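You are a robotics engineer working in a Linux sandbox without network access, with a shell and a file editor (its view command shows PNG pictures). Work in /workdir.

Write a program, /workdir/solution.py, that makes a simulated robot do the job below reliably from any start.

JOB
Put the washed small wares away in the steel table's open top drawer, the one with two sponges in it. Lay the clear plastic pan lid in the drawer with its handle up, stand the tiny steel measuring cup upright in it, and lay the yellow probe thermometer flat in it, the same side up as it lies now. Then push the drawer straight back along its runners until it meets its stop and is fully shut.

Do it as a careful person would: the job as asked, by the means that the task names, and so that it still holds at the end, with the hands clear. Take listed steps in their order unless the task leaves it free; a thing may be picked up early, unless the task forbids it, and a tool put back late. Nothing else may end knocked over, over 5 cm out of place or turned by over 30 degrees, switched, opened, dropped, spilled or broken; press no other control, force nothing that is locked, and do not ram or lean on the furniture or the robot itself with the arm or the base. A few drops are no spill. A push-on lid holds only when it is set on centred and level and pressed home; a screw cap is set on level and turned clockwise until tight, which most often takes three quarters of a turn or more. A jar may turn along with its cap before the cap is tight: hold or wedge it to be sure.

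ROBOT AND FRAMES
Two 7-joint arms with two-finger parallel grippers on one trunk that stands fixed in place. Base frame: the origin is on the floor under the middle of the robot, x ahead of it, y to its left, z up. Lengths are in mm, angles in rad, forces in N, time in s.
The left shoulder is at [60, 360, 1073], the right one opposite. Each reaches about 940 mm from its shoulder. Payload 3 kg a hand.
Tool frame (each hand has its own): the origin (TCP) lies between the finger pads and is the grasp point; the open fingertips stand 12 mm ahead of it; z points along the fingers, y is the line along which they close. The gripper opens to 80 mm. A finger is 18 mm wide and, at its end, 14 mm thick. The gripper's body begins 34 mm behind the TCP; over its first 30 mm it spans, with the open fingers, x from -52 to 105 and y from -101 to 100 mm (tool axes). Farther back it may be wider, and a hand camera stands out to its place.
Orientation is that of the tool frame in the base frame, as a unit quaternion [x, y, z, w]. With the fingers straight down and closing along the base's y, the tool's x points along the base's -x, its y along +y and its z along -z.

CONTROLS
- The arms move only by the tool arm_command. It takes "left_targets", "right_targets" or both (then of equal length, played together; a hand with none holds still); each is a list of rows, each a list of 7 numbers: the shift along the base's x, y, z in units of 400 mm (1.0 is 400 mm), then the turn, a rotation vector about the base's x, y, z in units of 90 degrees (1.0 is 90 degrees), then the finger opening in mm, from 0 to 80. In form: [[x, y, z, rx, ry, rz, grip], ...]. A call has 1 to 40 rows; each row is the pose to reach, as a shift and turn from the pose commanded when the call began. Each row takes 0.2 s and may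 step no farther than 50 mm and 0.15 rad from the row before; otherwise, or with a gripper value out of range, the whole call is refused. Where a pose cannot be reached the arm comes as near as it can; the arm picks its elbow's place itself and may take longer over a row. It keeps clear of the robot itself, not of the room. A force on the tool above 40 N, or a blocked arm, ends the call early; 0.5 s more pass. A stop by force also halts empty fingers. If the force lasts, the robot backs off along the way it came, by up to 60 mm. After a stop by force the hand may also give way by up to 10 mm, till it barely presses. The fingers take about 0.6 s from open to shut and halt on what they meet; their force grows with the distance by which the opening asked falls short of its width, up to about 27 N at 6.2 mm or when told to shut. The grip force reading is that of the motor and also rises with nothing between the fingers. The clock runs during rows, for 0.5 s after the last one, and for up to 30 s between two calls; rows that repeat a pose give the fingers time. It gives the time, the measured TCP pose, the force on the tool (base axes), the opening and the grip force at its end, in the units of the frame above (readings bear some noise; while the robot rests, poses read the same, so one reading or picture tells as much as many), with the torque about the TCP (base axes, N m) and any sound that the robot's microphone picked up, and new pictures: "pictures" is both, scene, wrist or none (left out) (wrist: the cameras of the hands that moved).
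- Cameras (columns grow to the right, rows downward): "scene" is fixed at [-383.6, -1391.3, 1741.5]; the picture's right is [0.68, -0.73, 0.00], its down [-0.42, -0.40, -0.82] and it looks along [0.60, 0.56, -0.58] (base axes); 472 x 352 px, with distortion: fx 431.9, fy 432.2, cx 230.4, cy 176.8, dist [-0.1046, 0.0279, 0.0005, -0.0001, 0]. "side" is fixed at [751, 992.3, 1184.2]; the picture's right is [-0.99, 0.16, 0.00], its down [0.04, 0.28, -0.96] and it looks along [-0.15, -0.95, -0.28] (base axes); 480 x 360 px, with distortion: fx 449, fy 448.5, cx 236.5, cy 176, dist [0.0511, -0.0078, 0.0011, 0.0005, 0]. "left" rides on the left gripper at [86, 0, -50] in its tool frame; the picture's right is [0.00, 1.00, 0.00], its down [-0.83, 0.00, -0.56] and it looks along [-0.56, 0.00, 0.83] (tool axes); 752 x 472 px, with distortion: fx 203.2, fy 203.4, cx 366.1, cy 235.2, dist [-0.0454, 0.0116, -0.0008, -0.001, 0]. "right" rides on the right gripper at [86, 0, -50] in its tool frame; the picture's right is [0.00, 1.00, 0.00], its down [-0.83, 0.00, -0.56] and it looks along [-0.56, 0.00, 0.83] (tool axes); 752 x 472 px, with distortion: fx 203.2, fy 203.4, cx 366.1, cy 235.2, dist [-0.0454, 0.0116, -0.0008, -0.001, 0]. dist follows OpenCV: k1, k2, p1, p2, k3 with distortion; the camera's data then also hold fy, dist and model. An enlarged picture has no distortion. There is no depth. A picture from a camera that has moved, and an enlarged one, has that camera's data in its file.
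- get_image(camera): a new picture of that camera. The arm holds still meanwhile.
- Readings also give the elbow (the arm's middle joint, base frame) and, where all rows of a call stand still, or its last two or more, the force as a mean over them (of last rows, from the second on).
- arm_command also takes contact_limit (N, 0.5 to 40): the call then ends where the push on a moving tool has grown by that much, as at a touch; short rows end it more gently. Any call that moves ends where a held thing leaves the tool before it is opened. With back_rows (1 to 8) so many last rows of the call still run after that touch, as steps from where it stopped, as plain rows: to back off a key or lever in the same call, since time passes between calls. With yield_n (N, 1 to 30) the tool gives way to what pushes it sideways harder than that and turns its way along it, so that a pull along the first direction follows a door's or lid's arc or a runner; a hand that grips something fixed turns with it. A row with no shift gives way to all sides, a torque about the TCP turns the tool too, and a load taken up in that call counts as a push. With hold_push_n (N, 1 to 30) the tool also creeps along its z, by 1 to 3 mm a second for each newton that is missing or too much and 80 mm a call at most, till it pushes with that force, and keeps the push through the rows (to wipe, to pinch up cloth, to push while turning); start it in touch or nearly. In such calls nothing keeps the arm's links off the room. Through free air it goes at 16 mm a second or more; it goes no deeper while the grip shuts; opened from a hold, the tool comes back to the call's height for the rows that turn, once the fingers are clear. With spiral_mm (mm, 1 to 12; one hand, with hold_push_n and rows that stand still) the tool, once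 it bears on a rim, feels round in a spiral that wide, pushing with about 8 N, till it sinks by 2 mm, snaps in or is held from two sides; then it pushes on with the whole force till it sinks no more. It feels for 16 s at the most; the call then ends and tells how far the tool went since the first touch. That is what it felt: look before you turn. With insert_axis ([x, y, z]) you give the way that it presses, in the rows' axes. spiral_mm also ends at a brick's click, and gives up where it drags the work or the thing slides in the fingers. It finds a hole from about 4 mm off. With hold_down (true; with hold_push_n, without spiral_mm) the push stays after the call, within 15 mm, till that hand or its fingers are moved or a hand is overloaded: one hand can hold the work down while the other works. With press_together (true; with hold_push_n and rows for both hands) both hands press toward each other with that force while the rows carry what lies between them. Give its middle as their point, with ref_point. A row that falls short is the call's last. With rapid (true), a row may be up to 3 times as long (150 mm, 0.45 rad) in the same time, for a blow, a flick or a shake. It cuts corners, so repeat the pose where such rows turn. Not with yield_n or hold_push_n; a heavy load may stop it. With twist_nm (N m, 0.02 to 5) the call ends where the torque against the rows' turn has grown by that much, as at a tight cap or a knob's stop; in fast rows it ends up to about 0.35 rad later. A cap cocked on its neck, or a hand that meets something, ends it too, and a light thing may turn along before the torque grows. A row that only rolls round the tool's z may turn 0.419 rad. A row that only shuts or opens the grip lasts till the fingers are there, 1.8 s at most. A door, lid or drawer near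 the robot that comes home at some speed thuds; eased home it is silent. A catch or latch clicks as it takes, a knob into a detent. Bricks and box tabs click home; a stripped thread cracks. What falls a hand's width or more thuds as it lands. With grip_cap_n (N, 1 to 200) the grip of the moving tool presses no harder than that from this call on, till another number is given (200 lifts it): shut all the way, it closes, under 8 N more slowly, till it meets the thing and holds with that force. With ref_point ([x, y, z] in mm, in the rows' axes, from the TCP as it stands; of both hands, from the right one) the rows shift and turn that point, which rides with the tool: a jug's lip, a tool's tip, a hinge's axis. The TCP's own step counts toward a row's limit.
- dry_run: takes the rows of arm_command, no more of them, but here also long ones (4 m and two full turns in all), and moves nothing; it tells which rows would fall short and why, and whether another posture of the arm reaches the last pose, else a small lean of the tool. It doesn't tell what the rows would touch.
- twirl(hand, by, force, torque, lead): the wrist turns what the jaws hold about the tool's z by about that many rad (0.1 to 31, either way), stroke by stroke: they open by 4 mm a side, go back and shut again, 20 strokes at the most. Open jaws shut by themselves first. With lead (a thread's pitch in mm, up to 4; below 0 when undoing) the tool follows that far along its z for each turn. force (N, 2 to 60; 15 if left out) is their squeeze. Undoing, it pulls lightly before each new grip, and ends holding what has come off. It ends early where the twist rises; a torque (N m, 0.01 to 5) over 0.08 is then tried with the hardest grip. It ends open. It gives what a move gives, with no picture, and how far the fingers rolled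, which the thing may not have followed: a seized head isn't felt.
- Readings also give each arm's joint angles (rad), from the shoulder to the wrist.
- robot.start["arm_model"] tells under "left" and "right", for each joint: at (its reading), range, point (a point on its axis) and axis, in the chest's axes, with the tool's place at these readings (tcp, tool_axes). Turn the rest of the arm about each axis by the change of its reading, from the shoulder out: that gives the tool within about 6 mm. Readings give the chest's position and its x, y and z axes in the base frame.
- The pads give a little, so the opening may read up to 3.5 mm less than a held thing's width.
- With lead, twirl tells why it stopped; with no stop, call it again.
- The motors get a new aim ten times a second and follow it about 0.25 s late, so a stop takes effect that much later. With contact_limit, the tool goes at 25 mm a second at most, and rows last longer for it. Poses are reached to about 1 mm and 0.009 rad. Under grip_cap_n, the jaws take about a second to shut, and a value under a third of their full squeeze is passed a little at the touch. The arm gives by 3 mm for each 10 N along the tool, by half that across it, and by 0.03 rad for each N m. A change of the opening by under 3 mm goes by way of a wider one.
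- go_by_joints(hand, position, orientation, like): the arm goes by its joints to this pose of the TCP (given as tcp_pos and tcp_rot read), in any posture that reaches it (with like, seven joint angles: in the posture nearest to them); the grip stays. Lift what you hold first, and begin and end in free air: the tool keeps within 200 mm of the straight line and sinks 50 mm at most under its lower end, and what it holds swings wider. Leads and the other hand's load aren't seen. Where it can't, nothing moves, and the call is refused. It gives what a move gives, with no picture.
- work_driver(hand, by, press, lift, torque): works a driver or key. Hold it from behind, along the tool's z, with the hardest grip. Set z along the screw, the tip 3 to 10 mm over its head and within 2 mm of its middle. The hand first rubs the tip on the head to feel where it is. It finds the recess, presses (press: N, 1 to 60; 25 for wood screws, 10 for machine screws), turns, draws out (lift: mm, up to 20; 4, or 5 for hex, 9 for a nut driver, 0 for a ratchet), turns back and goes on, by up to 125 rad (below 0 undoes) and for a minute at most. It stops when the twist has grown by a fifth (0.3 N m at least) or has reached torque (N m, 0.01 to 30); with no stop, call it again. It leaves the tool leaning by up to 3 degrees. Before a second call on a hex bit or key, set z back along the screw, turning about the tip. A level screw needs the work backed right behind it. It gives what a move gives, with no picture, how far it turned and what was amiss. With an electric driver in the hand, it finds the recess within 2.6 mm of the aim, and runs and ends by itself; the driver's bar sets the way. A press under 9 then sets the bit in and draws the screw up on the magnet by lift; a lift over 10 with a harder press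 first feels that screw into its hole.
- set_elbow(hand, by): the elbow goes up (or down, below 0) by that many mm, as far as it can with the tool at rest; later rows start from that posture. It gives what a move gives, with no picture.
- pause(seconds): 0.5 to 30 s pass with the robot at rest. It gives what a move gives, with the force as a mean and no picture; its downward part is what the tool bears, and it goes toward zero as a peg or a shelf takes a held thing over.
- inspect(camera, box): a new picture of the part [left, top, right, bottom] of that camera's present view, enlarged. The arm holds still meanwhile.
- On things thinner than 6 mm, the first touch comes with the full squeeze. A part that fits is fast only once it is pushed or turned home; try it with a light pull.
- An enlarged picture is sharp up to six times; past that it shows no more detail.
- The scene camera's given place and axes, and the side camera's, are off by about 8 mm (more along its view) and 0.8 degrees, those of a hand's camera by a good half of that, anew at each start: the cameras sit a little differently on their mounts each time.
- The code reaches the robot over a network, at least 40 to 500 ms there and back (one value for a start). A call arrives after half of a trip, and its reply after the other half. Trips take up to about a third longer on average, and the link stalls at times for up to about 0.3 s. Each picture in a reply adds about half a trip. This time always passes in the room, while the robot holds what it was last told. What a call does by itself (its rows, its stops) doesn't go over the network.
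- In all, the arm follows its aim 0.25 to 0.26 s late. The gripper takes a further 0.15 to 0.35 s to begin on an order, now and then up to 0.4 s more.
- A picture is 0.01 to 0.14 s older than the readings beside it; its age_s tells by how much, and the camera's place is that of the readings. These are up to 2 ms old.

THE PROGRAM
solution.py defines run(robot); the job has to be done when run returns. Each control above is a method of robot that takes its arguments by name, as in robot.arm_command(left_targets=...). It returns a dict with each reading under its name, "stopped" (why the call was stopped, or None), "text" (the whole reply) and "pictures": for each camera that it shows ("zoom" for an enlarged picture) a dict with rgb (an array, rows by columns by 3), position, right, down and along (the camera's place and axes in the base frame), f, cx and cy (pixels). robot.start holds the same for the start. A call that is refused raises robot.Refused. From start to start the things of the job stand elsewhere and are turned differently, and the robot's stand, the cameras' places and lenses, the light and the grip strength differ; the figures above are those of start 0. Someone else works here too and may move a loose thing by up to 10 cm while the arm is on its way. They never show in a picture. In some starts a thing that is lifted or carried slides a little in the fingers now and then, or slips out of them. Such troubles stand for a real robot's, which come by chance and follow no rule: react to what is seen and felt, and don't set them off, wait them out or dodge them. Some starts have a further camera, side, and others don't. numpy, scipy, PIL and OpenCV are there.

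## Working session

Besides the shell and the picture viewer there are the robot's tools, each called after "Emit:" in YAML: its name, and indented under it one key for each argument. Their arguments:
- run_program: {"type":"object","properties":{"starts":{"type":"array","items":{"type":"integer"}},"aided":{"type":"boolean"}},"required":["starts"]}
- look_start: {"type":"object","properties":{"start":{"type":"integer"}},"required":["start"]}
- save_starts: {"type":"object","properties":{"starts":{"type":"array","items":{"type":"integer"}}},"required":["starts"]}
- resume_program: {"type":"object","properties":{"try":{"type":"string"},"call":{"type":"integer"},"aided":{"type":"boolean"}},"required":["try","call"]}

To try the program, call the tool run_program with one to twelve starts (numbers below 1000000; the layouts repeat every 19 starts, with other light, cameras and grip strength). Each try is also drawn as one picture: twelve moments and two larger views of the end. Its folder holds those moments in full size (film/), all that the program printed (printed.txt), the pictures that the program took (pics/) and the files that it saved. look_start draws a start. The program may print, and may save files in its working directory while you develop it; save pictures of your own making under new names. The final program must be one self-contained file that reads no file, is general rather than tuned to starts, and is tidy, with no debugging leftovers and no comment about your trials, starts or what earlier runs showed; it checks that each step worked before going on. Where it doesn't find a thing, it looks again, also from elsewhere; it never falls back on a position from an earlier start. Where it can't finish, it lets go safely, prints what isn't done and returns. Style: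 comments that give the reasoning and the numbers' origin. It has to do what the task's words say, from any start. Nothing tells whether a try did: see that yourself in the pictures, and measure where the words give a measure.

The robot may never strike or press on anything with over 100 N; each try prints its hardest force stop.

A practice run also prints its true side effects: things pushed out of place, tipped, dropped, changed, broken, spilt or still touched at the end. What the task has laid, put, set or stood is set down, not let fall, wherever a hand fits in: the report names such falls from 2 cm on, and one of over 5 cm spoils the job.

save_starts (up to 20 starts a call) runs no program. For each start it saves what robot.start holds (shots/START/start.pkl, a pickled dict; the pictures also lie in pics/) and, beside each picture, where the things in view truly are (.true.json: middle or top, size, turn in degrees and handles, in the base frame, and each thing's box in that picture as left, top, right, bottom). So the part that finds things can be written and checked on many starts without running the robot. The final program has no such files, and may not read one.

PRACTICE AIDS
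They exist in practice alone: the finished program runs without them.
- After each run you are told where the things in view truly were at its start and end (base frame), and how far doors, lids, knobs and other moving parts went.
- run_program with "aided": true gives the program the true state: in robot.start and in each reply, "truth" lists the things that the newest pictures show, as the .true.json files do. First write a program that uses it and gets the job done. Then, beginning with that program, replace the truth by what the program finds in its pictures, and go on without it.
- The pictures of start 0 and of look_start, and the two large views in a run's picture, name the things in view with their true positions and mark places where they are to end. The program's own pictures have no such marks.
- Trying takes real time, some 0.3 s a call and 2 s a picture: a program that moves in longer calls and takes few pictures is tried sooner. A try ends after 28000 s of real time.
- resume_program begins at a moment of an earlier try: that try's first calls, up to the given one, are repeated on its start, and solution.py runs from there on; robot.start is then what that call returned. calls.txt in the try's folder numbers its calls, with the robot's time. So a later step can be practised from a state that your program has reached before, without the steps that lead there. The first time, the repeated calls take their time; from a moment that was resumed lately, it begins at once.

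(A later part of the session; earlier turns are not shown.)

```bash
cd /workdir && ls && wc -l src/*.py && cat src/p7_job.py
```

```text
build.sh
dev
ed.py
elb.py
ev.py
ev2.py
lg.py
lib.py
mont.py
moved.py
pics
rep.py
runs
shots
show.py
slips.py
solution.py
src
src_bak1
src_bak2
src_bak3
src_bak4
src_fallen
start0
summ.py
summ2.py
swings.py
t1.py
t10.py
t11.py
t12.py
t13.py
t14.py
t15.py
t16.py
t17.py
t18.py
t19.py
t2.py
t20.py
t21.py
t22.py
t23.py
t24.py
t25.py
t26.py
t27.py
t28.py
t29.py
t3.py
t30.py
t31.py
t32.py
t4.py
t5.py
t6.py
t7.py
t8.py
t9.py
tv.py
unused.py
v
  117 src/p1_geom.py
   96 src/p2_view.py
  113 src/p3_room.py
  141 src/p4_find.py
  219 src/p5_arm.py
  115 src/p6_room.py
  483 src/p7_job.py
 1284 total


# ---------------------------------------------------------------- the job

LOOK_LEAN = 0.85   # the camera points 0.59 rad back at the fingers; so it looks 0.26 rad outward
MAX_LEAN = 0.82    # with more, the hand's body would meet the table before the fingers grip
TRIES = 8          # for each thing; bringing it nearer and every slip take one
LID_U = -66.0      # the TCP where the lid is laid down: the hand's body is 14 mm off the table's edge
ENTRY_U = -125.0   # the TCP where the lid goes down: it is then 27 mm off the table's edge
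UNDER_FRAME_Z = 780.0  # 20 mm lower than the table's frame
TABLE_CORNER = (150, -200, TRAVEL_Z)  # over the table, on the way from the drainboard to the drawer

# far marks the stance, leaning outward, from which a thing can only be brought nearer.
Stance = namedtuple('Stance', 'tcp yaw lean far')


def attempt(step, *arguments):
    """Take a step, and tell whether it went without a setback."""
    try:
        step(*arguments)
    except Setback as setback:
        print(f'Setback: {setback}.')
        return False
    return True


class Job:
    def __init__(self, robot):
        self.robot = robot
        self.arm, self.left = Arm(robot, 'right'), Arm(robot, 'left')
        self.mount_error = np.zeros(6)
        self.drawn_out = None
        self.sponges = []
        self.seen = {}          # for each thing that the hand doesn't hold, its last sighting
        self.display_up = None  # the thermometer as it lay at first
        self.taken_at = None    # the stance in which the held thing was gripped
        self.turn = 0.0         # the held thing's yaw less the hand's

    # ------------------------------------------------------------ looking

    def look(self):
        picture = self.robot.get_image(camera='right')['pictures']['right']
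        return View(picture, self.arm.read('width'), self.mount_error)

    def find_sponge_pair(self):
        start = self.robot.start
        middle = sponge_pair([View(start['pictures'][side], start[f'{side}_width']) for side in ('right', 'left')])
        # Else look around from the height at which the hands start, which is above everything.
        for place in ((450, -150), (350, -500), (350, 150)):
            if middle is None:
                self.arm.swing(at(place, 1150), self.arm.outward(place) + np.pi)
                middle = sponge_pair([self.look()])
        if middle is None:
            raise Setback('no drawer with two sponges is in sight')
        return middle

    def find_drawer(self):
        arm = self.arm
        self.left.park()
        middle = self.find_sponge_pair()
        outward = arm.outward(middle)
        # From 250 mm short of the sponges the hand is over the drawer, whichever way that runs.
        for short, height in ((250, 1040), (190, 1000), (300, 1090)):
            views, point = [], at(middle - short * heading(outward), height)
            # A quarter turn from picture to picture; a camera that is turned outward looks back, unless it leans.
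            for roll, lean in ((-1.4, 0), (0, 0), (1.6, 0), (3.1, 0.5)):
                arm.swing(point, outward + np.pi + roll, lean * heading(outward))
                views.append(self.look())
            frame, drawn_out = rough_room(views, middle)
            error = np.zeros(6)
            for _ in range(2):  # the second round takes its marks with the camera's mount corrected
                frame, drawn_out, error, sound = fit_room(views, frame, drawn_out, error)
            if sound:
                arm.enter(frame)
                self.left.enter(frame)
                self.drawn_out, self.mount_error = drawn_out, error
                for view in views:
                    self.note_sponges(view)
                return
        raise Setback("the drawer's edges could not be made out")

    def note_sponges(self, view):
        found = find_sponges(view, self.arm.frame, (-self.drawn_out, 130, -260, 260), 2.0)
        if len(found) == 2:
            self.sponges = [Block(p.middle, p.yaw, (51, 32), 0, DRAWER_Z, SPONGE_TOP) for p in found]

    def obstacles(self, but):
        things = [block for thing, seen in self.seen.items() if thing is not but
                  for block in blocks_of(thing, seen.place, seen.yaw, seen.surface)]
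        return TABLE_TOP + SURROUNDINGS + drawer_walls(self.drawn_out) + self.sponges + things

    def look_over(self, surface, target):
        arm = self.arm
        arm.rise()
        if surface is DRAWER:  # from the front, to see in under the table's edge
            arm.swing(at(target, TRAVEL_Z), np.pi)
        else:                  # aslant, which puts the lamps' glare nearer than the target
            outward = heading(arm.outward(target))
            arm.swing(at(target - 170 * outward, 1060), bearing(outward), LOOK_LEAN * outward)
        view = self.look()
        if surface is DRAWER:
            self.note_sponges(view)
        return view

    def sight(self, thing, view, surface, area):
        """The thing as the view shows it in the area, or None.

        A weak match still counts if the best one in the whole area is where the thing last was.
        """
        new, old = thing.find(view, self.arm.frame, surface, area), self.seen.get(thing)
        if thing is LID and LID in self.arm.lost:  # only near there: elsewhere, other edges would mislead the fit
            askew = find_lid_askew(view, self.arm.frame, surface, around(self.arm.lost[LID], 130))
            new = max(new, askew, key=lambda sighting: sighting.score)
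        # A toppled cup can show 0.7 of a rim; on the drawer's plain floor a standing one shows more.
        if new.score > (0.73 if thing is CUP and surface is DRAWER else thing.sure):
            self.seen[thing] = new
            return new
        if old and old.surface is surface and distance(new.place, old.place) < 10:
            return old
        return None

    def search(self, thing, first):
        """Look for the thing on the surface given, then wherever else it may have come to lie."""
        for surface in dict.fromkeys((first, *thing.surfaces)):
            lost = [self.arm.lost[thing][:2]] if thing in self.arm.lost and surface is first is not DRAWER else []
            for target in (*lost, *surface.lookouts):
                view = self.look_over(surface, target)
                seen = self.sight(thing, view, surface, surface.area)
                if seen:
                    if thing is CUP and surface is TABLE:  # the cup may have to be set down beside it
                        self.sight(THERMOMETER, view, surface, surface.area)
                    return seen
        self.seen.pop(thing, None)
        return None

    def look_again(self, thing):
        """The thing near where it last was: someone may have moved it by 10 cm."""
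        old = self.seen[thing]
        return self.sight(thing, self.look(), old.surface, around(old.place, 130))

    def lies_in_drawer(self, thing):
        """Whether a thing that was left in the drawer shows there, standing or lying as it should."""
        if thing not in self.seen or self.seen[thing].surface is not DRAWER:
            return False
        seen = self.look_again(thing) or self.search(thing, DRAWER)
        return bool(seen) and seen.surface is DRAWER and not seen.lift and seen.display_up in (None, self.display_up)

    # ------------------------------------------------------------ taking a thing

    def square_stance(self, thing, seen):
        """The grip from above that has the most room and the least roll, or None."""
        arm, blocks, options = self.arm, self.obstacles(thing), []
        leans = [seen.lean]
        if seen.lift or seen.surface is DRAWER:  # it can't be brought nearer, so a little off square has to do
            leans += list(seen.lean + 0.17 * heading(np.arange(8) * np.pi / 4))
        for yaw in seen.yaw + np.arange(0, 2 * np.pi, np.pi / 6 if thing is CUP else np.pi):
            # The lid is held a little toward the camera, so it reaches farther into the drawer.
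            grip = tool_axes(yaw, seen.lean) @ (thing.grip_offset, 0, -thing.grip_height)
            tcp, roll = at(seen.place, seen.surface.z + seen.lift) + grip, abs(arm.roll(seen.place, yaw))
            for lean in leans:
                axes = tool_axes(yaw, lean)
                room = way_down(*arm_balls(arm, tcp[None], axes, thing.opening), blocks)[0]
                # The slack covers the arm model's error of 6 mm; more than 15 mm of room is of no use.
                if arm.slack(tcp, axes) > 8 and roll < MAX_ROLL and room > 2:
                    merit = min(room, 15) - 3 * roll - 50 * distance(lean, seen.lean)
                    options.append((merit, Stance(tcp, yaw, lean, far=False)))
        return max(options, key=lambda option: option[0])[1] if options else None

    def nearer_place(self, thing, seen):
        """The nearest place that the upright hand reaches well, clear of the edges and other things."""
        places = Grid(widened(seen.surface.area, -thing.inset), 5).places.reshape(-1, 2)
        points = at(places, seen.surface.z + thing.grip_height)
        others = [block for block in self.obstacles(thing) if block.bottom == seen.surface.z < block.top]
        free = clearance(points[:, None], 60, others) > 0  # the open fingers stand out that far
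        free &= clearance(at(places, HANGING_BIN.bottom)[:, None], HAND_ROOM, [HANGING_BIN]) > 0
        slack = np.where(free, self.arm.slack(points, tool_axes(0)), 0)
        if slack.max() < 12:
            raise Impasse(f'there is no free place nearby for the {thing.name}')
        good = places[slack > min(25, slack.max() - 3)]  # a dragged thing lags or strays by some 15 mm
        return good[distance(good, seen.place).argmin()]

    def leaning_stance(self, thing, seen):
        """Leaning outward just enough to grip the far cup, or to press on a far flat thing."""
        arm, z, options = self.arm, seen.surface.z, []
        way = at(self.nearer_place(thing, seen) - seen.place, 0)
        # The lid is pressed on its plate, midway between handle and flange, on whichever side
        # keeps the hand off the drainboard's rim.
        for spot in seen.place + (52 * heading(np.arange(12) * np.pi / 6) if thing is LID else np.zeros((1, 2))):
            yaw = arm.outward(spot)
            outward = heading(yaw)
            for lean in np.linspace(0.2, MAX_LEAN, 32):
                (c, s), axes = heading(lean), tool_axes(yaw, lean * outward)
                if thing is CUP:  # the slanting pads cross its rim where that is widest
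                    tcp = at(spot - 4 * s * outward, z + 33)
                else:  # the fingertips' lowest edge, 9 mm beside and 12 mm past the TCP, is on the spot
                    top = z + (4 if thing is LID else thing.height)
                    tcp = at(spot + (9 * c - 12 * s) * outward, top + 12 * c + 9 * s)
                slack = arm.slack(tcp, axes)
                if slack > 10:
                    break
            room = clearance(*arm_balls(arm, np.array([tcp, tcp + way]), axes, 0), SURROUNDINGS).min()
            if slack > -12:  # the pads, and the plate's flat, are wide enough to fall that much short
                options.append((min(room, 20) + min(slack, 10) - 10 * lean, Stance(tcp, yaw, lean * outward, far=True)))
        if not options:
            raise Impasse(f'the {thing.name} lies out of reach')
        return max(options, key=lambda option: option[0])[1]

    def approach(self, thing):
        """Bring the open fingers close to the thing, looking again on the way."""
        arm = self.arm
        for _ in range(4):
            seen = self.seen[thing]
            stance = self.square_stance(thing, seen)
            if not stance and (seen.surface is DRAWER or seen.lift):
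                raise Impasse(f'the hand has no room to grip the {thing.name} where it lies')
            tcp, yaw, lean, far = stance or self.leaning_stance(thing, seen)
            back = -tool_axes(yaw, lean)[:, 2]
            arm.rise()
            arm.swing(np.maximum(tcp + 110 * back, [-np.inf, -np.inf, TRAVEL_Z]), yaw, lean)
            arm.opening = 80.0 if far else thing.opening
            # From 40 mm off, too little of the lid is in view to tell whether it lies askew.
            for gap in (110,) if thing is LID and LID in arm.lost else (110, 40):
                if distance(arm.tcp, tcp + gap * back) > 15:
                    arm.move(tcp + gap * back, yaw, lean, step=30)
                new = self.look_again(thing)
                if new is None:
                    raise Setback(f'the {thing.name} is no longer to be seen where it was')
                moved, turn = at(new.place - seen.place, new.lift - seen.lift), wrap(2 * (new.yaw - seen.yaw)) / 2
                if np.linalg.norm(moved) > 12 or abs(turn) + distance(new.lean, seen.lean) > 0.2:
                    break  # more than two looks differ by: plan anew
                seen, tcp, yaw = new, tcp + moved, yaw + (0 if far else turn)
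            else:
                return Stance(tcp, yaw, lean, far)
        raise Setback(f'the {thing.name} is in another place at every look')

    def close_on(self, thing, stance):
        arm = self.arm
        if arm.move(*stance[:3], step=5, feel=6) and distance(arm.tcp, stance.tcp) > 6:
            raise Setback(f'the fingers met something on their way to the {thing.name}')
        arm.grip(thing)
        self.taken_at, self.turn = stance, self.seen.pop(thing).yaw - stance.yaw

    def bring_nearer(self, thing, stance):
        arm, seen = self.arm, self.seen[thing]
        goal = self.nearer_place(thing, seen)
        way, back = at(goal - seen.place, 0), -tool_axes(stance.yaw, stance.lean)[:, 2]
        if thing is CUP:  # 25 mm up, it passes over the thermometer
            self.close_on(thing, stance)
            arm.move(stance.tcp + 25 * UP + 0.1 * way, step=8)
            arm.move(stance.tcp + 25 * UP + way, step=20)
            self.set_down(thing, stance.tcp + way)
        else:  # a flat thing slides on the steel more easily than under the rubber fingertips
            arm.fingers(0)
            arm.move(stance.tcp + 14 * UP, step=15)
            if not arm.move(stance.tcp - 10 * UP, step=2, feel=4):
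                raise Setback(f'the fingertips did not meet the {thing.name}')
            arm.shift(-1.2 * UP)  # the hand eases off after a touch; this is some 4 N again
            arm.shift(way, step=5, feel=12)
            arm.shift(25 * UP)
            arm.opening = 80.0
        arm.shift(90 * back)
        self.seen[thing] = seen._replace(place=goal)
        if not self.look_again(thing):
            raise Setback(f'the {thing.name} is not where it was brought')

    # ------------------------------------------------------------ laying it in

    def set_down(self, thing, tcp):
        """Lower the held thing till it bears on the surface under it, and let go."""
        arm = self.arm
        # 3 N is over the force's noise, and levels a thing that has tipped in the fingers.
        if not arm.move(tcp - 10 * UP, step=2, feel=3):
            raise Setback(f'the {thing.name} met nothing to stand on')
        if arm.tcp[2] > tcp[2] + 4:  # early: make sure that it is more than a brush
            arm.move(tcp - 10 * UP, step=2, feel=5)
        if arm.tcp[2] > tcp[2] + 14:
            raise Setback(f'the {thing.name} came down on something')
        arm.fingers(thing.release)

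    def lid_spot(self):
        """The TCP for the lid: as far in as the hand gets, in the free lane nearest the right wall."""
        tcps = at(Grid((LID_U, LID_U, -122, 122), 4).places[0], DRAWER_Z + LID.grip_height)  # 25 mm off the walls
        blocks = self.obstacles(LID)
        hand = arm_balls(self.arm, tcps, tool_axes(np.pi), LID.release)
        lid = thing_balls(LID, tcps[:, :2] + (LID.grip_offset, 0), 0.0, DRAWER)
        room = np.minimum(clearance(*hand, blocks), clearance(*lid, blocks))
        room[self.arm.slack(tcps, tool_axes(np.pi)) < 2] = 0
        if room.max() <= 2:
            raise Impasse('there is no room for the pan lid where the hand can go')
        return tcps[np.minimum(room, 8).argmax()]

    def lay_in(self, thing):
        arm, blocks = self.arm, self.obstacles(thing)
        if thing is LID:  # it goes down clear of the table's edge, then in under it
            tcp, yaw = self.lid_spot(), np.pi
            entry = np.array([ENTRY_U, tcp[1]])
        else:
            spot = best_spot(arm, thing, self.turn, blocks)
            tcp, yaw, entry = spot.tcp, spot.yaw, spot.tcp[:2]
        if arm.tcp[2] < TRAVEL_Z - 30:  # gently off the surface, and as high as the cup or a sponge
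            arm.shift(45 * UP, step=12)
        if arm.tcp[2] < WALL_TOP and abs(wrap(yaw_and_lean(arm.axes)[0] - yaw)) < 0.4:
            arm.move(tcp + 45 * UP, yaw, UPRIGHT, step=20)  # it is in the drawer already, and need not turn much
        else:
            arm.rise()
            if arm.tcp[1] < TABLE.area[2]:  # so as not to hold it over the floor
                arm.swing(TABLE_CORNER, yaw)
            arm.swing(at(entry, TRAVEL_Z), yaw)
            arm.move(at(entry, UNDER_FRAME_Z))
        arm.move(tcp + 28 * UP, step=25)
        self.set_down(thing, tcp)
        place = arm.tcp[:2] - thing.grip_offset * heading(yaw)
        self.seen[thing] = Sighting(place, yaw + self.turn, DRAWER, 0.0)
        arm.shift((thing.height + 20) * UP, step=15)

    def leave(self, thing):
        """Make ready for the next thing, once this one lies in the drawer."""
        if thing is LID and not self.seen[LID].lift:
            self.slide_lid_back()
        self.arm.rise()
        self.arm.fingers(80)

    def slide_lid_back(self):
        """Push the lid in under the table, which frees the floor that the hand can get at."""
        arm, seen, blocks = self.arm, self.seen[LID], self.obstacles(LID)
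        v = np.clip(seen.place[1], -130, 130)  # the hand stays 16 mm off the walls
        half = abs(heading(seen.yaw)) @ (68, 61.5) + 20  # of its extent along u: its corners' middles and radius
        # The open fingers, 9 mm to each side of the TCP, go down 8 mm before its near edge.
        start = np.array([seen.place[0] - half - 17, v, DRAWER_Z + LID.height + 2])

        def merit(lean):  # leaning toward the front takes the wrist away from the panel
            axes = tool_axes(np.pi, (lean, 0))
            gap = clearance(*arm_balls(arm, start[None], axes, LID.release), blocks)[0]
            return min(gap, 2 * arm.slack(start, axes), 22) + lean

        lean = max(np.arange(0, -0.4, -0.02), key=merit)
        if merit(lean) > 4 and start[0] < LID_U - 20:
            if arm.tcp[2] > WALL_TOP:
                arm.swing((ENTRY_U, v, TRAVEL_Z), np.pi)
                arm.opening = LID.release
                arm.move((ENTRY_U, v, UNDER_FRAME_Z))
            arm.move(start + 40 * UP, np.pi, (lean, 0))
            if not arm.move(start, step=4, feel=5):
                arm.move((LID_U + 4, v, start[2] - 1), np.pi, UPRIGHT, step=6, feel=8)
                self.seen[LID] = seen._replace(place=np.array([arm.tcp[0] + 9 + half, seen.place[1]]))
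        if arm.tcp[2] < WALL_TOP:
            arm.move((ENTRY_U, v, DRAWER_Z + 75), np.pi, UPRIGHT)

    def may_stay(self, thing, seen):
        """A thing that has slipped into the drawer stays if it was all but set down, or can't be gripped."""
        fall = self.arm.lost[thing][2] - DRAWER_Z - thing.grip_height if thing in self.arm.lost else 0
        return (fall < 18 and not seen.lift) or not self.square_stance(thing, seen)

    def put_away(self, thing, where):
        """Take the thing and lay it in, starting afresh from wherever it is after each setback.

        where is the surface to search first, or None while the last sighting holds.
        Tells whether the thing got into the drawer.
        """
        arm, impasses = self.arm, 0
        for _ in range(TRIES):
            try:
                if not arm.held:
                    seen = self.search(thing, where) if where else self.seen.get(thing)
                    if seen is None:
                        print(f'The {thing.name} is nowhere to be seen standing or lying as it should.')
                        return False
                    if self.display_up is None:
                        self.display_up = seen.display_up
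                    if seen.surface is DRAWER and self.may_stay(thing, seen):
                        self.leave(thing)
                        return True
                    stance = self.approach(thing)
                    if stance.far:
                        self.bring_nearer(thing, stance)
                        where = None
                        continue
                    self.close_on(thing, stance)
                self.lay_in(thing)
                self.leave(thing)
                if self.lies_in_drawer(thing):
                    return True
                where = None
            except Setback as setback:
                print(f'Setback: {setback}.')
                where = DRAWER if arm.tcp[0] < 0 else TABLE if arm.tcp[1] > -350 or thing is not LID else BOARD
                attempt(self.back_off)
                impasses += isinstance(setback, Impasse)
                if impasses > 1:  # going on would only meet the same obstacle again
                    break
        if arm.held:
            attempt(self.give_back)
        return False

    def confirm(self, thing):
        try:
            return self.lies_in_drawer(thing)
        except Setback as setback:
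            print(f'Setback: {setback}.')
            return False

    def back_off(self):
        """After a setback: get the hand clear, and with a thing in it, see anew what is in its way."""
        arm = self.arm
        if not arm.held:  # the fingers open only part way while they are down among the things
            arm.fingers(max(arm.opening, 50))
            arm.rise()
            arm.draw_in()
            arm.fingers(80)
        elif self.taken_at.far:  # held aslant, it would not stand in the drawer
            self.give_back()
        elif arm.tcp[0] < 0:
            view = self.look_over(DRAWER, DRAWER.lookouts[1])
            for thing in [thing for thing, seen in self.seen.items() if seen.surface is DRAWER]:
                self.sight(thing, view, DRAWER, DRAWER.area)
        else:
            arm.rise()
            arm.draw_in()

    def give_back(self):
        """Set the held thing down where it was taken."""
        arm, (tcp, yaw, lean, _) = self.arm, self.taken_at
        arm.rise()
        arm.move(at(tcp, TRAVEL_Z), yaw, lean)
        arm.move(tcp - 15 * UP, step=4, feel=3)
        arm.fingers(arm.held.release)
        arm.rise()

    # ------------------------------------------------------------ shutting the drawer

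    def shut_drawer(self):
        """Two straight pushes with the shut fingers on the drawer's middle line.

        The handle of the open drawer can be too close to the robot's platform, so the first
        push is on the panel. The second is on the handle, since with the fingers on the panel
        the hand's body would meet the table's edge before the drawer is home.
        """
        # The fingertips start 20 mm before the panel, and 35 mm below its top. Leaning toward
        # the table keeps the hand's body off the panel.
        before, lean = np.array([-self.drawn_out - 28, 0, PANEL_TOP - 23]), np.array([0.2, 0])
        # With the drawer shut, the pads bear on the bar here: its radius and half a finger before it.
        home, handle_lean = np.array([HANDLE_U - 14, 0, HANDLE_Z - 6]), np.array([0.35, 0])
        # A shoulder nearer than 380 mm cramps the arm.
        able = [arm for arm in (self.left, self.arm) if arm.radius(before) > 380
                and arm.slack(home, tool_axes(np.pi, handle_lean)) > 15]
        if not able:
            raise Setback('neither arm can follow the drawer all the way')
        arm = able[0]
        self.arm.park()
        arm.swing(at(before, TRAVEL_Z), np.pi, lean)
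        arm.opening = 0.0
        try:
            arm.move(before)
            if arm.push_to(at((-115, 0), before[2])):  # the drawer then stands some 110 mm open
                raise Setback('the drawer is caught on something')
            arm.move(at((-185, 0), before[2]), np.pi, handle_lean)  # 23 mm clear of the handle
            arm.move(at((-185, 0), home[2]), step=20)
            # The stop is hard, so the last 14 mm go at 3 mm a second.
            stopped = arm.push_to(home - (14, 0, 0)) or arm.push_to(home + (12, 0, 0), step=0.6, feel=9)
            if not stopped:
                raise Setback("the drawer's stop was not felt")
            if arm.tcp[0] < home[0] - 7:
                raise Setback('the drawer stops short of shut')
        finally:
            arm.move((min(arm.tcp[0] - 15, -130), 0, arm.tcp[2]), step=15)
            arm.rise()
            arm.fingers(80)


def run(robot):
    job = Job(robot)
    if not attempt(job.find_drawer):
        print('Not done: nothing is put away, and the drawer is still open.')
        return
    got_in = {thing: job.put_away(thing, where) for thing, where in ((LID, BOARD), (CUP, TABLE), (THERMOMETER, TABLE))}
    # One thing may have been upset while the next went in, so look at all three once more.
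    undone = []
    for thing in got_in:
        if not (got_in[thing] and job.confirm(thing)):
            undone.append(f'the {thing.name} is not in the drawer as it should be')
    if not attempt(job.shut_drawer):
        undone.append('the drawer is not shut')
    print('Not done: ' + '; '.join(undone) + '.' if undone else 'Done: all three are in the drawer, and it is shut.')
```

```bash
cd /workdir && cat src/p1_geom.py src/p2_view.py src/p3_room.py
```

```text
"""Put the pan lid, the measuring cup and the thermometer into the open drawer, then shut it.

The drawer is known by its two sponges. Its edges give the room frame in which everything is
planned: the origin lies on the floor under the table's front edge, on the drawer's middle
line; u runs along the runners into the table, v to the left, z up. Lengths are in mm.

The right hand, on whose side the things lie, carries them. It grips from above, since only
an upright hand fits into the drawer; what lies too far off for that is first brought nearer
with the hand leaning outward. Sizes of the furniture and of the things were measured once,
in pictures and by touch. Where they all are is found anew in the hand cameras' pictures.
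"""
from collections import namedtuple

import cv2
import numpy as np
from scipy.ndimage import maximum_filter1d, uniform_filter1d
from scipy.optimize import differential_evolution, least_squares
from scipy.spatial.transform import Rotation

# ---------------------------------------------------------------- the furniture

TABLE_Z, BOARD_Z, DRAWER_Z = 880.0, 840.0, 625.0  # table top, drainboard, the drawer's floor
WALL_TOP, PANEL_TOP = 793.0, 823.0                # the drawer's walls and its front panel
SPONGE_TOP = DRAWER_Z + 32
WALL_V = 249.5     # the top of a side wall, from the drawer's middle line
EDGE_U = 3.0       # the bright streak on the table's rounded front edge
PANEL_U = 15.0     # the middle of the front panel's top when the drawer is shut
HANDLE_U, HANDLE_Z = -33.0, 712.0  # the middle of the handle's bar then

# area is the free part (u from, u to, v from, v to). In a search the camera is aimed at the
# lookouts in turn: they overlap, so what glare hides in one picture shows in the next.
Surface = namedtuple('Surface', 'z area lookouts')
TABLE = Surface(TABLE_Z, (0, 560, -290, 260), ((240, -100), (70, -170), (300, 80)))
BOARD = Surface(BOARD_Z, (135, 700, -965, -440), ((400, -690), (250, -590), (400, -830)))
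DRAWER = Surface(DRAWER_Z, (-400, 130, -247, 247), ((-125, -122), (-150, 20), (-190, -160)))

TRAVEL_Z = 965.0   # at this TCP height even the held lid passes 20 mm over the cup's rim


class Setback(Exception):
    """A step did not go as planned; the text says what was seen or felt."""


class Impasse(Setback):
    """A setback that trying again will hardly cure: a blocked move, or a want of room."""


# ---------------------------------------------------------------- geometry

UP = np.array([0.0, 0.0, 1.0])
UPRIGHT = np.zeros(2)  # a lean is a level vector: the way the fingers swing, and by how many rad


def unit(vector):
    return vector / np.linalg.norm(vector, axis=-1, keepdims=True)


def distance(a, b):
    return np.linalg.norm(np.subtract(a, b), axis=-1)


def heading(angle):
    return np.stack([np.cos(angle), np.sin(angle)], -1)


def bearing(vector):
    return np.arctan2(vector[..., 1], vector[..., 0])


def wrap(angle):
    return (angle + np.pi) % (2 * np.pi) - np.pi


def turned(angle):
    return Rotation.from_rotvec(np.multiply.outer(angle, UP)).as_matrix()


def leaned(lean):
    return Rotation.from_rotvec(np.cross(at(lean, 0), UP)).as_matrix()


def at(place, z):
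    """The point (or points) over a place at height z."""
    return np.insert(np.asarray(place, float)[..., :2], 2, z, axis=-1)


def around(place, reach):
    return (place[0] - reach, place[0] + reach, place[1] - reach, place[1] + reach)


def widened(area, by):
    return np.add(area, [-by, by, -by, by])


class Frame:
    """A frame on the floor, given by its place and its turn in the robot's base frame."""

    def __init__(self, x=0.0, y=0.0, yaw=0.0):
        self.origin, self.yaw, self.axes = np.array([x, y, 0.0]), yaw, turned(yaw)

    def from_base(self, point):
        return (np.asarray(point, float) - self.origin) @ self.axes

    def to_base(self, point):
        return np.asarray(point, float) @ self.axes.T + self.origin


class Grid:
    """Evenly spaced places over an area; the first index runs along u, the second along v."""

    def __init__(self, area, step):
        self.step = step
        ticks = [np.arange(low, high + step / 2, step) for low, high in (area[:2], area[2:])]
        self.places = np.stack(np.meshgrid(*ticks, indexing='ij'), -1)

    def place(self, index):
        return self.places[0, 0] + self.step * np.asarray(index, float)


# ---------------------------------------------------------------- pictures

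# A hand camera's place and its right, down and along axes in the tool frame, as specified.
CAMERA_PLACE = np.array([86.0, 0.0, -50.0])
CAMERA_AXES = np.array([[0, 1, 0], [-0.83, 0, -0.56], [-0.56, 0, 0.83]]).T
MOUNT_SPREAD = np.repeat([4.5, 0.008], 3)  # how far (mm, rad) it is said to sit off that

Patch = namedtuple('Patch', 'centroid middle yaw length width whole')


class View:
    """A hand camera's picture, which can be redrawn as a level plane seen from above."""

    def __init__(self, picture, opening, mount_error=(0.0,) * 6):
        self.picture = picture
        self.remount(mount_error)
        # The room is mostly bare steel, so its near-grey pixels give the colour cast.
        rgb = np.asarray(picture['rgb'], np.float32)
        high = rgb.max(2)
        steel = rgb[(rgb.min(2) > 0.65 * high) & (high > 70) & (high < 235)]
        self.rgb = rgb / np.median(steel / steel.mean(1, keepdims=True), 0) if len(steel) else rgb
        # The hand fills the lowest rows. The fingers are blanked with 5 mm to spare.
        self.usable = np.ones(high.shape, np.float32)
        self.usable[385:] = 0
        for side in (-1, 1):
            finger = np.array([(x, side * (opening / 2 + y), z) for x in (-14, 14)
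                               for y, z in ((-5, 17), (18, 17), (-5, -34), (40, -34))])
            outline = self.pixels((finger - CAMERA_PLACE) @ CAMERA_AXES).astype(np.int32)
            cv2.fillConvexPoly(self.usable, cv2.convexHull(outline), 0)

    def remount(self, error):
        """Correct the camera's given pose by a shift and a turn in its own axes."""
        given = np.array([self.picture[name] for name in ('right', 'down', 'along')], float).T
        self.place = np.array(self.picture['position'], float) + given @ error[:3]
        self.axes = given @ Rotation.from_rotvec(error[3:]).as_matrix()

    def ray(self, frame, points):
        return (frame.to_base(points) - self.place) @ self.axes

    def hit(self, frame, ray, z):
        ray = self.axes @ ray
        return frame.from_base(self.place + ray * (z - self.place[2]) / ray[2])[:2]

    def pixels(self, rays):
        p = self.picture
        k1, k2, p1, p2, k3 = p.get('dist', np.zeros(5))
        depth = np.maximum(rays[..., 2], 1e-3)
        x, y = rays[..., 0] / depth, rays[..., 1] / depth
        r2 = x * x + y * y
        radial = 1 + r2 * (k1 + r2 * (k2 + r2 * k3))
        column = p['cx'] + p['f'] * (x * radial + 2 * p1 * x * y + p2 * (r2 + 2 * x * x))
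        row = p['cy'] + p.get('fy', p['f']) * (y * radial + 2 * p2 * x * y + p1 * (r2 + 2 * y * y))
        # The lens formula holds only up to the picture's corners.
        outside = r2 > 1.3 * (p['cx'] ** 2 + p['cy'] ** 2) / p['f'] ** 2
        return np.where(outside[..., None], -99, np.stack([column, row], -1)).astype(np.float32)

    def top(self, frame, grid, z):
        """The colours over the grid at height z, and which of its cells the camera sees."""
        source = self.pixels(self.ray(frame, at(grid.places, z)))
        rgb = cv2.remap(self.rgb, source, None, cv2.INTER_LINEAR, borderMode=cv2.BORDER_REPLICATE)
        return rgb, cv2.remap(self.usable, source, None, cv2.INTER_LINEAR) > 0.99


def grown(mask, cells):
    return cv2.dilate(mask.astype(np.uint8), np.ones((2 * cells + 1,) * 2, np.uint8)) > 0


def patches(tint, strong, seen, grid):
    """Coloured patches; each ends where its tint has fallen to half, however sharp the picture."""
    found = []
    # Growing by 4 mm joins the pieces that glare cuts a patch into; under 4 cm2 it is a speck.
    count, labels = cv2.connectedComponents(grown(strong & seen, int(4 / grid.step)).astype(np.uint8))
    for near in (labels == label for label in range(1, count)):
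        core = near & strong
        if core.sum() * grid.step ** 2 > 400:
            cells = np.argwhere(near & (tint > 0.5 * np.median(tint[core]))).astype(np.float32)
            middle, sides, angle = cv2.minAreaRect(cells)
            width, length = (np.sort(sides) + 1) * grid.step
            yaw = np.radians(angle + 90 * (sides[1] > sides[0]))
            found.append(Patch(grid.place(cells.mean(0)), grid.place(middle), yaw, length, width, seen[near].all()))
    return found


def edge_field(rgb, seen, grain):
    """For each cell, the direction of the edge there, as a vector at twice its normal's angle.

    Doubling the angle makes light and dark lines look alike, and any edge well above the
    grain (grey levels a cell) counts as 1: steel and clear plastic change with every view.
    """
    smooth = cv2.GaussianBlur(rgb, (0, 0), 0.8)
    du, dv = (cv2.Sobel(smooth, cv2.CV_32F, 1 - k, k, scale=1 / 8) for k in (1, 0))
    tensor = np.dstack([part.mean(2) for part in (du * du - dv * dv, 2 * du * dv, du * du + dv * dv)])
    tensor = cv2.GaussianBlur(tensor * seen[..., None], (0, 0), 1.2)
    return tensor[..., :2] / (tensor[..., 2:] + grain ** 2)


# ---------------------------------------------------------------- finding the drawer

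def find_sponges(view, frame, area, step):
    """The sponges' tops: green and 100 x 60 mm, which the green pail is not."""
    grid = Grid(area, step)
    rgb, seen = view.top(frame, grid, SPONGE_TOP)
    green = rgb[..., 1] - np.maximum(rgb[..., 0], rgb[..., 2])
    return [patch for patch in patches(green, green > 0.06 * rgb.sum(2) + 4, seen, grid)
            if patch.whole and 85 < patch.length < 120 and 45 < patch.width < 78]


def sponge_pair(views):
    """The base-frame place between two sponges that lie within a drawer's width, or None."""
    for view in views:
        found = [patch.middle for patch in find_sponges(view, Frame(), (0, 1200, -900, 900), 3)]
        if len(found) == 2 and distance(*found) < 2 * WALL_V:
            return np.mean(found, 0)
    return None


def likely_yaws(views, middle):
    """Directions in which the drawer may run: along the commonest edges, away from the robot."""
    votes = np.zeros(90)
    for view in views:
        field = edge_field(*view.top(Frame(), Grid(around(middle, 450), 4), WALL_TOP), 4.0)
        degrees = np.rint(np.degrees(bearing(field) / 2)).astype(int) % 90
        votes += np.bincount(degrees.ravel(), (field ** 2).sum(2).ravel() ** 2, 90)
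    votes = sum(np.roll(votes, k) * (3 - abs(k)) for k in range(-2, 3))
    peaks = np.flatnonzero((votes >= np.roll(votes, 1)) & (votes > np.roll(votes, -1)))
    yaws = np.radians(np.add.outer(peaks[np.argsort(-votes[peaks])][:2], [0, 90, 180, 270])).ravel()
    return yaws[heading(yaws) @ middle > 0]


def streaks(view, frame, across, limits, span, z, flank):
    """For each mm along the axis `across`, how well (up to 1) a bright line shows there.

    The line lies at height z, covers `span` of the other axis and is lighter than what lies
    `flank` mm to both sides, as the top of a steel wall is.
    """
    limits = (limits[0] - flank, limits[1] + flank)
    rgb, seen = view.top(frame, Grid((*span, *limits) if across else (*limits, *span), 1.0), z)
    white = cv2.GaussianBlur(np.moveaxis(rgb.min(2), across, 0), (0, 0), flank / 5)
    seen = np.moveaxis(seen, across, 0)
    rise = white[flank:-flank] - np.maximum(white[:-2 * flank], white[2 * flank:])
    return (np.tanh(rise / 40) * (seen[:-2 * flank] & seen[2 * flank:])).mean(1)


def rough_room(views, middle):
    """The room frame and how far the drawer is drawn out, to about 10 mm, from its sponges."""
    def scan(frame, *line):
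        # The views disagree by some 8 mm either way until the camera's mount is known.
        return np.mean([maximum_filter1d(streaks(view, frame, *line), 17) for view in views], 0)

    def peak(values, first):
        values = uniform_filter1d(values, 11)
        return values.max(), first + values.argmax()

    # The sponges lie somewhere in the drawer, which is 500 mm wide and draws out by 440 mm at most.
    guesses = []
    for yaw in likely_yaws(views, middle):
        frame = Frame(*middle, yaw)
        walls, apart = scan(frame, 1, (-470, 470), (-60, 60), WALL_TOP, 8), int(2 * WALL_V)
        wall_score, v = peak(np.minimum(walls[:-apart], walls[apart:]), WALL_V - 470)
        edge_score, edge = peak(scan(frame, 0, (0, 420), (v - 200, v + 200), TABLE_Z, 10), 0)
        panel_score, panel = peak(scan(frame, 0, (-450, -30), (v - 200, v + 200), PANEL_TOP, 16), -450)
        room = Frame(*frame.to_base([edge - EDGE_U, v, 0])[:2], yaw)
        guesses.append((wall_score + edge_score + panel_score, room, edge - EDGE_U + PANEL_U - panel))
    return max(guesses, key=lambda guess: guess[0])[1:]


def fit_room(views, frame, drawn_out, mount_error):
    """Refine the frame, the drawer's travel and the camera's mount error together.

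    The views are rolled against each other, so a mount error moves the drawer's lines and the
    sponges differently in each. Also tells whether the lines agree with the result.
    """
    along_u, along_v = np.linspace(60 - drawn_out, -30, 4), np.linspace(-240, 240, 7)
    # axis across it, place when shut, whether it moves with the drawer, pieces, height, flank
    lines = ((1, WALL_V, 0, along_u, WALL_TOP, 7), (1, -WALL_V, 0, along_u, WALL_TOP, 7),
             (0, EDGE_U, 0, along_v, TABLE_Z, 9), (0, PANEL_U, 1, along_v, PANEL_TOP, 16))
    marks, sponges = [], []
    for view in views:
        view.remount(mount_error)
        for across, place, moves, cuts, z, flank in lines:
            first = place - moves * drawn_out - 20
            for span in zip(cuts, cuts[1:]):
                profile = streaks(view, frame, across, (first, first + 40), span, z, flank)
                if profile.max() > 0.3:
                    crest = first + np.flatnonzero(profile > 0.8 * profile.max()).mean()
                    point = at((np.mean(span), crest) if across else (crest, np.mean(span)), z)
                    marks.append((view, view.ray(frame, point), z, across, place, moves))
        for patch in find_sponges(view, frame, (-drawn_out, 60, -280, 280), 1.0):
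            sponges.append((view, view.ray(frame, at(patch.centroid, SPONGE_TOP)), patch.centroid))
    # Two sightings nearer than about half a sponge's width are of the same sponge.
    twins = [(i, j) for i in range(len(sponges)) for j in range(i) if distance(sponges[i][2], sponges[j][2]) < 35]

    def misfit(x):
        room = Frame(*x[:3])
        for view in views:
            view.remount(x[4:])
        off_line = [view.hit(room, ray, z)[across] - place + moves * x[3]
                    for view, ray, z, across, place, moves in marks]
        tops = [view.hit(room, ray, SPONGE_TOP) for view, ray, _ in sponges]
        return np.concatenate([off_line, *(tops[i] - tops[j] for i, j in twins), x[4:] / MOUNT_SPREAD])

    fit = least_squares(misfit, [*frame.origin[:2], frame.yaw, drawn_out, *mount_error], loss='soft_l1',
                        x_scale=[4.5, 4.5, 0.008, 4.5, *MOUNT_SPREAD])
    # Good marks scatter by about 1 mm; the views together hold some 45 of them.
    agreeing = [mark[2:] for mark, off in zip(marks, fit.fun) if abs(off) < 3]
    sound = len(set(agreeing)) == len(lines) and len(agreeing) > max(20, 0.7 * len(marks))
    return Frame(*fit.x[:3]), fit.x[3], fit.x[4:], sound
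```

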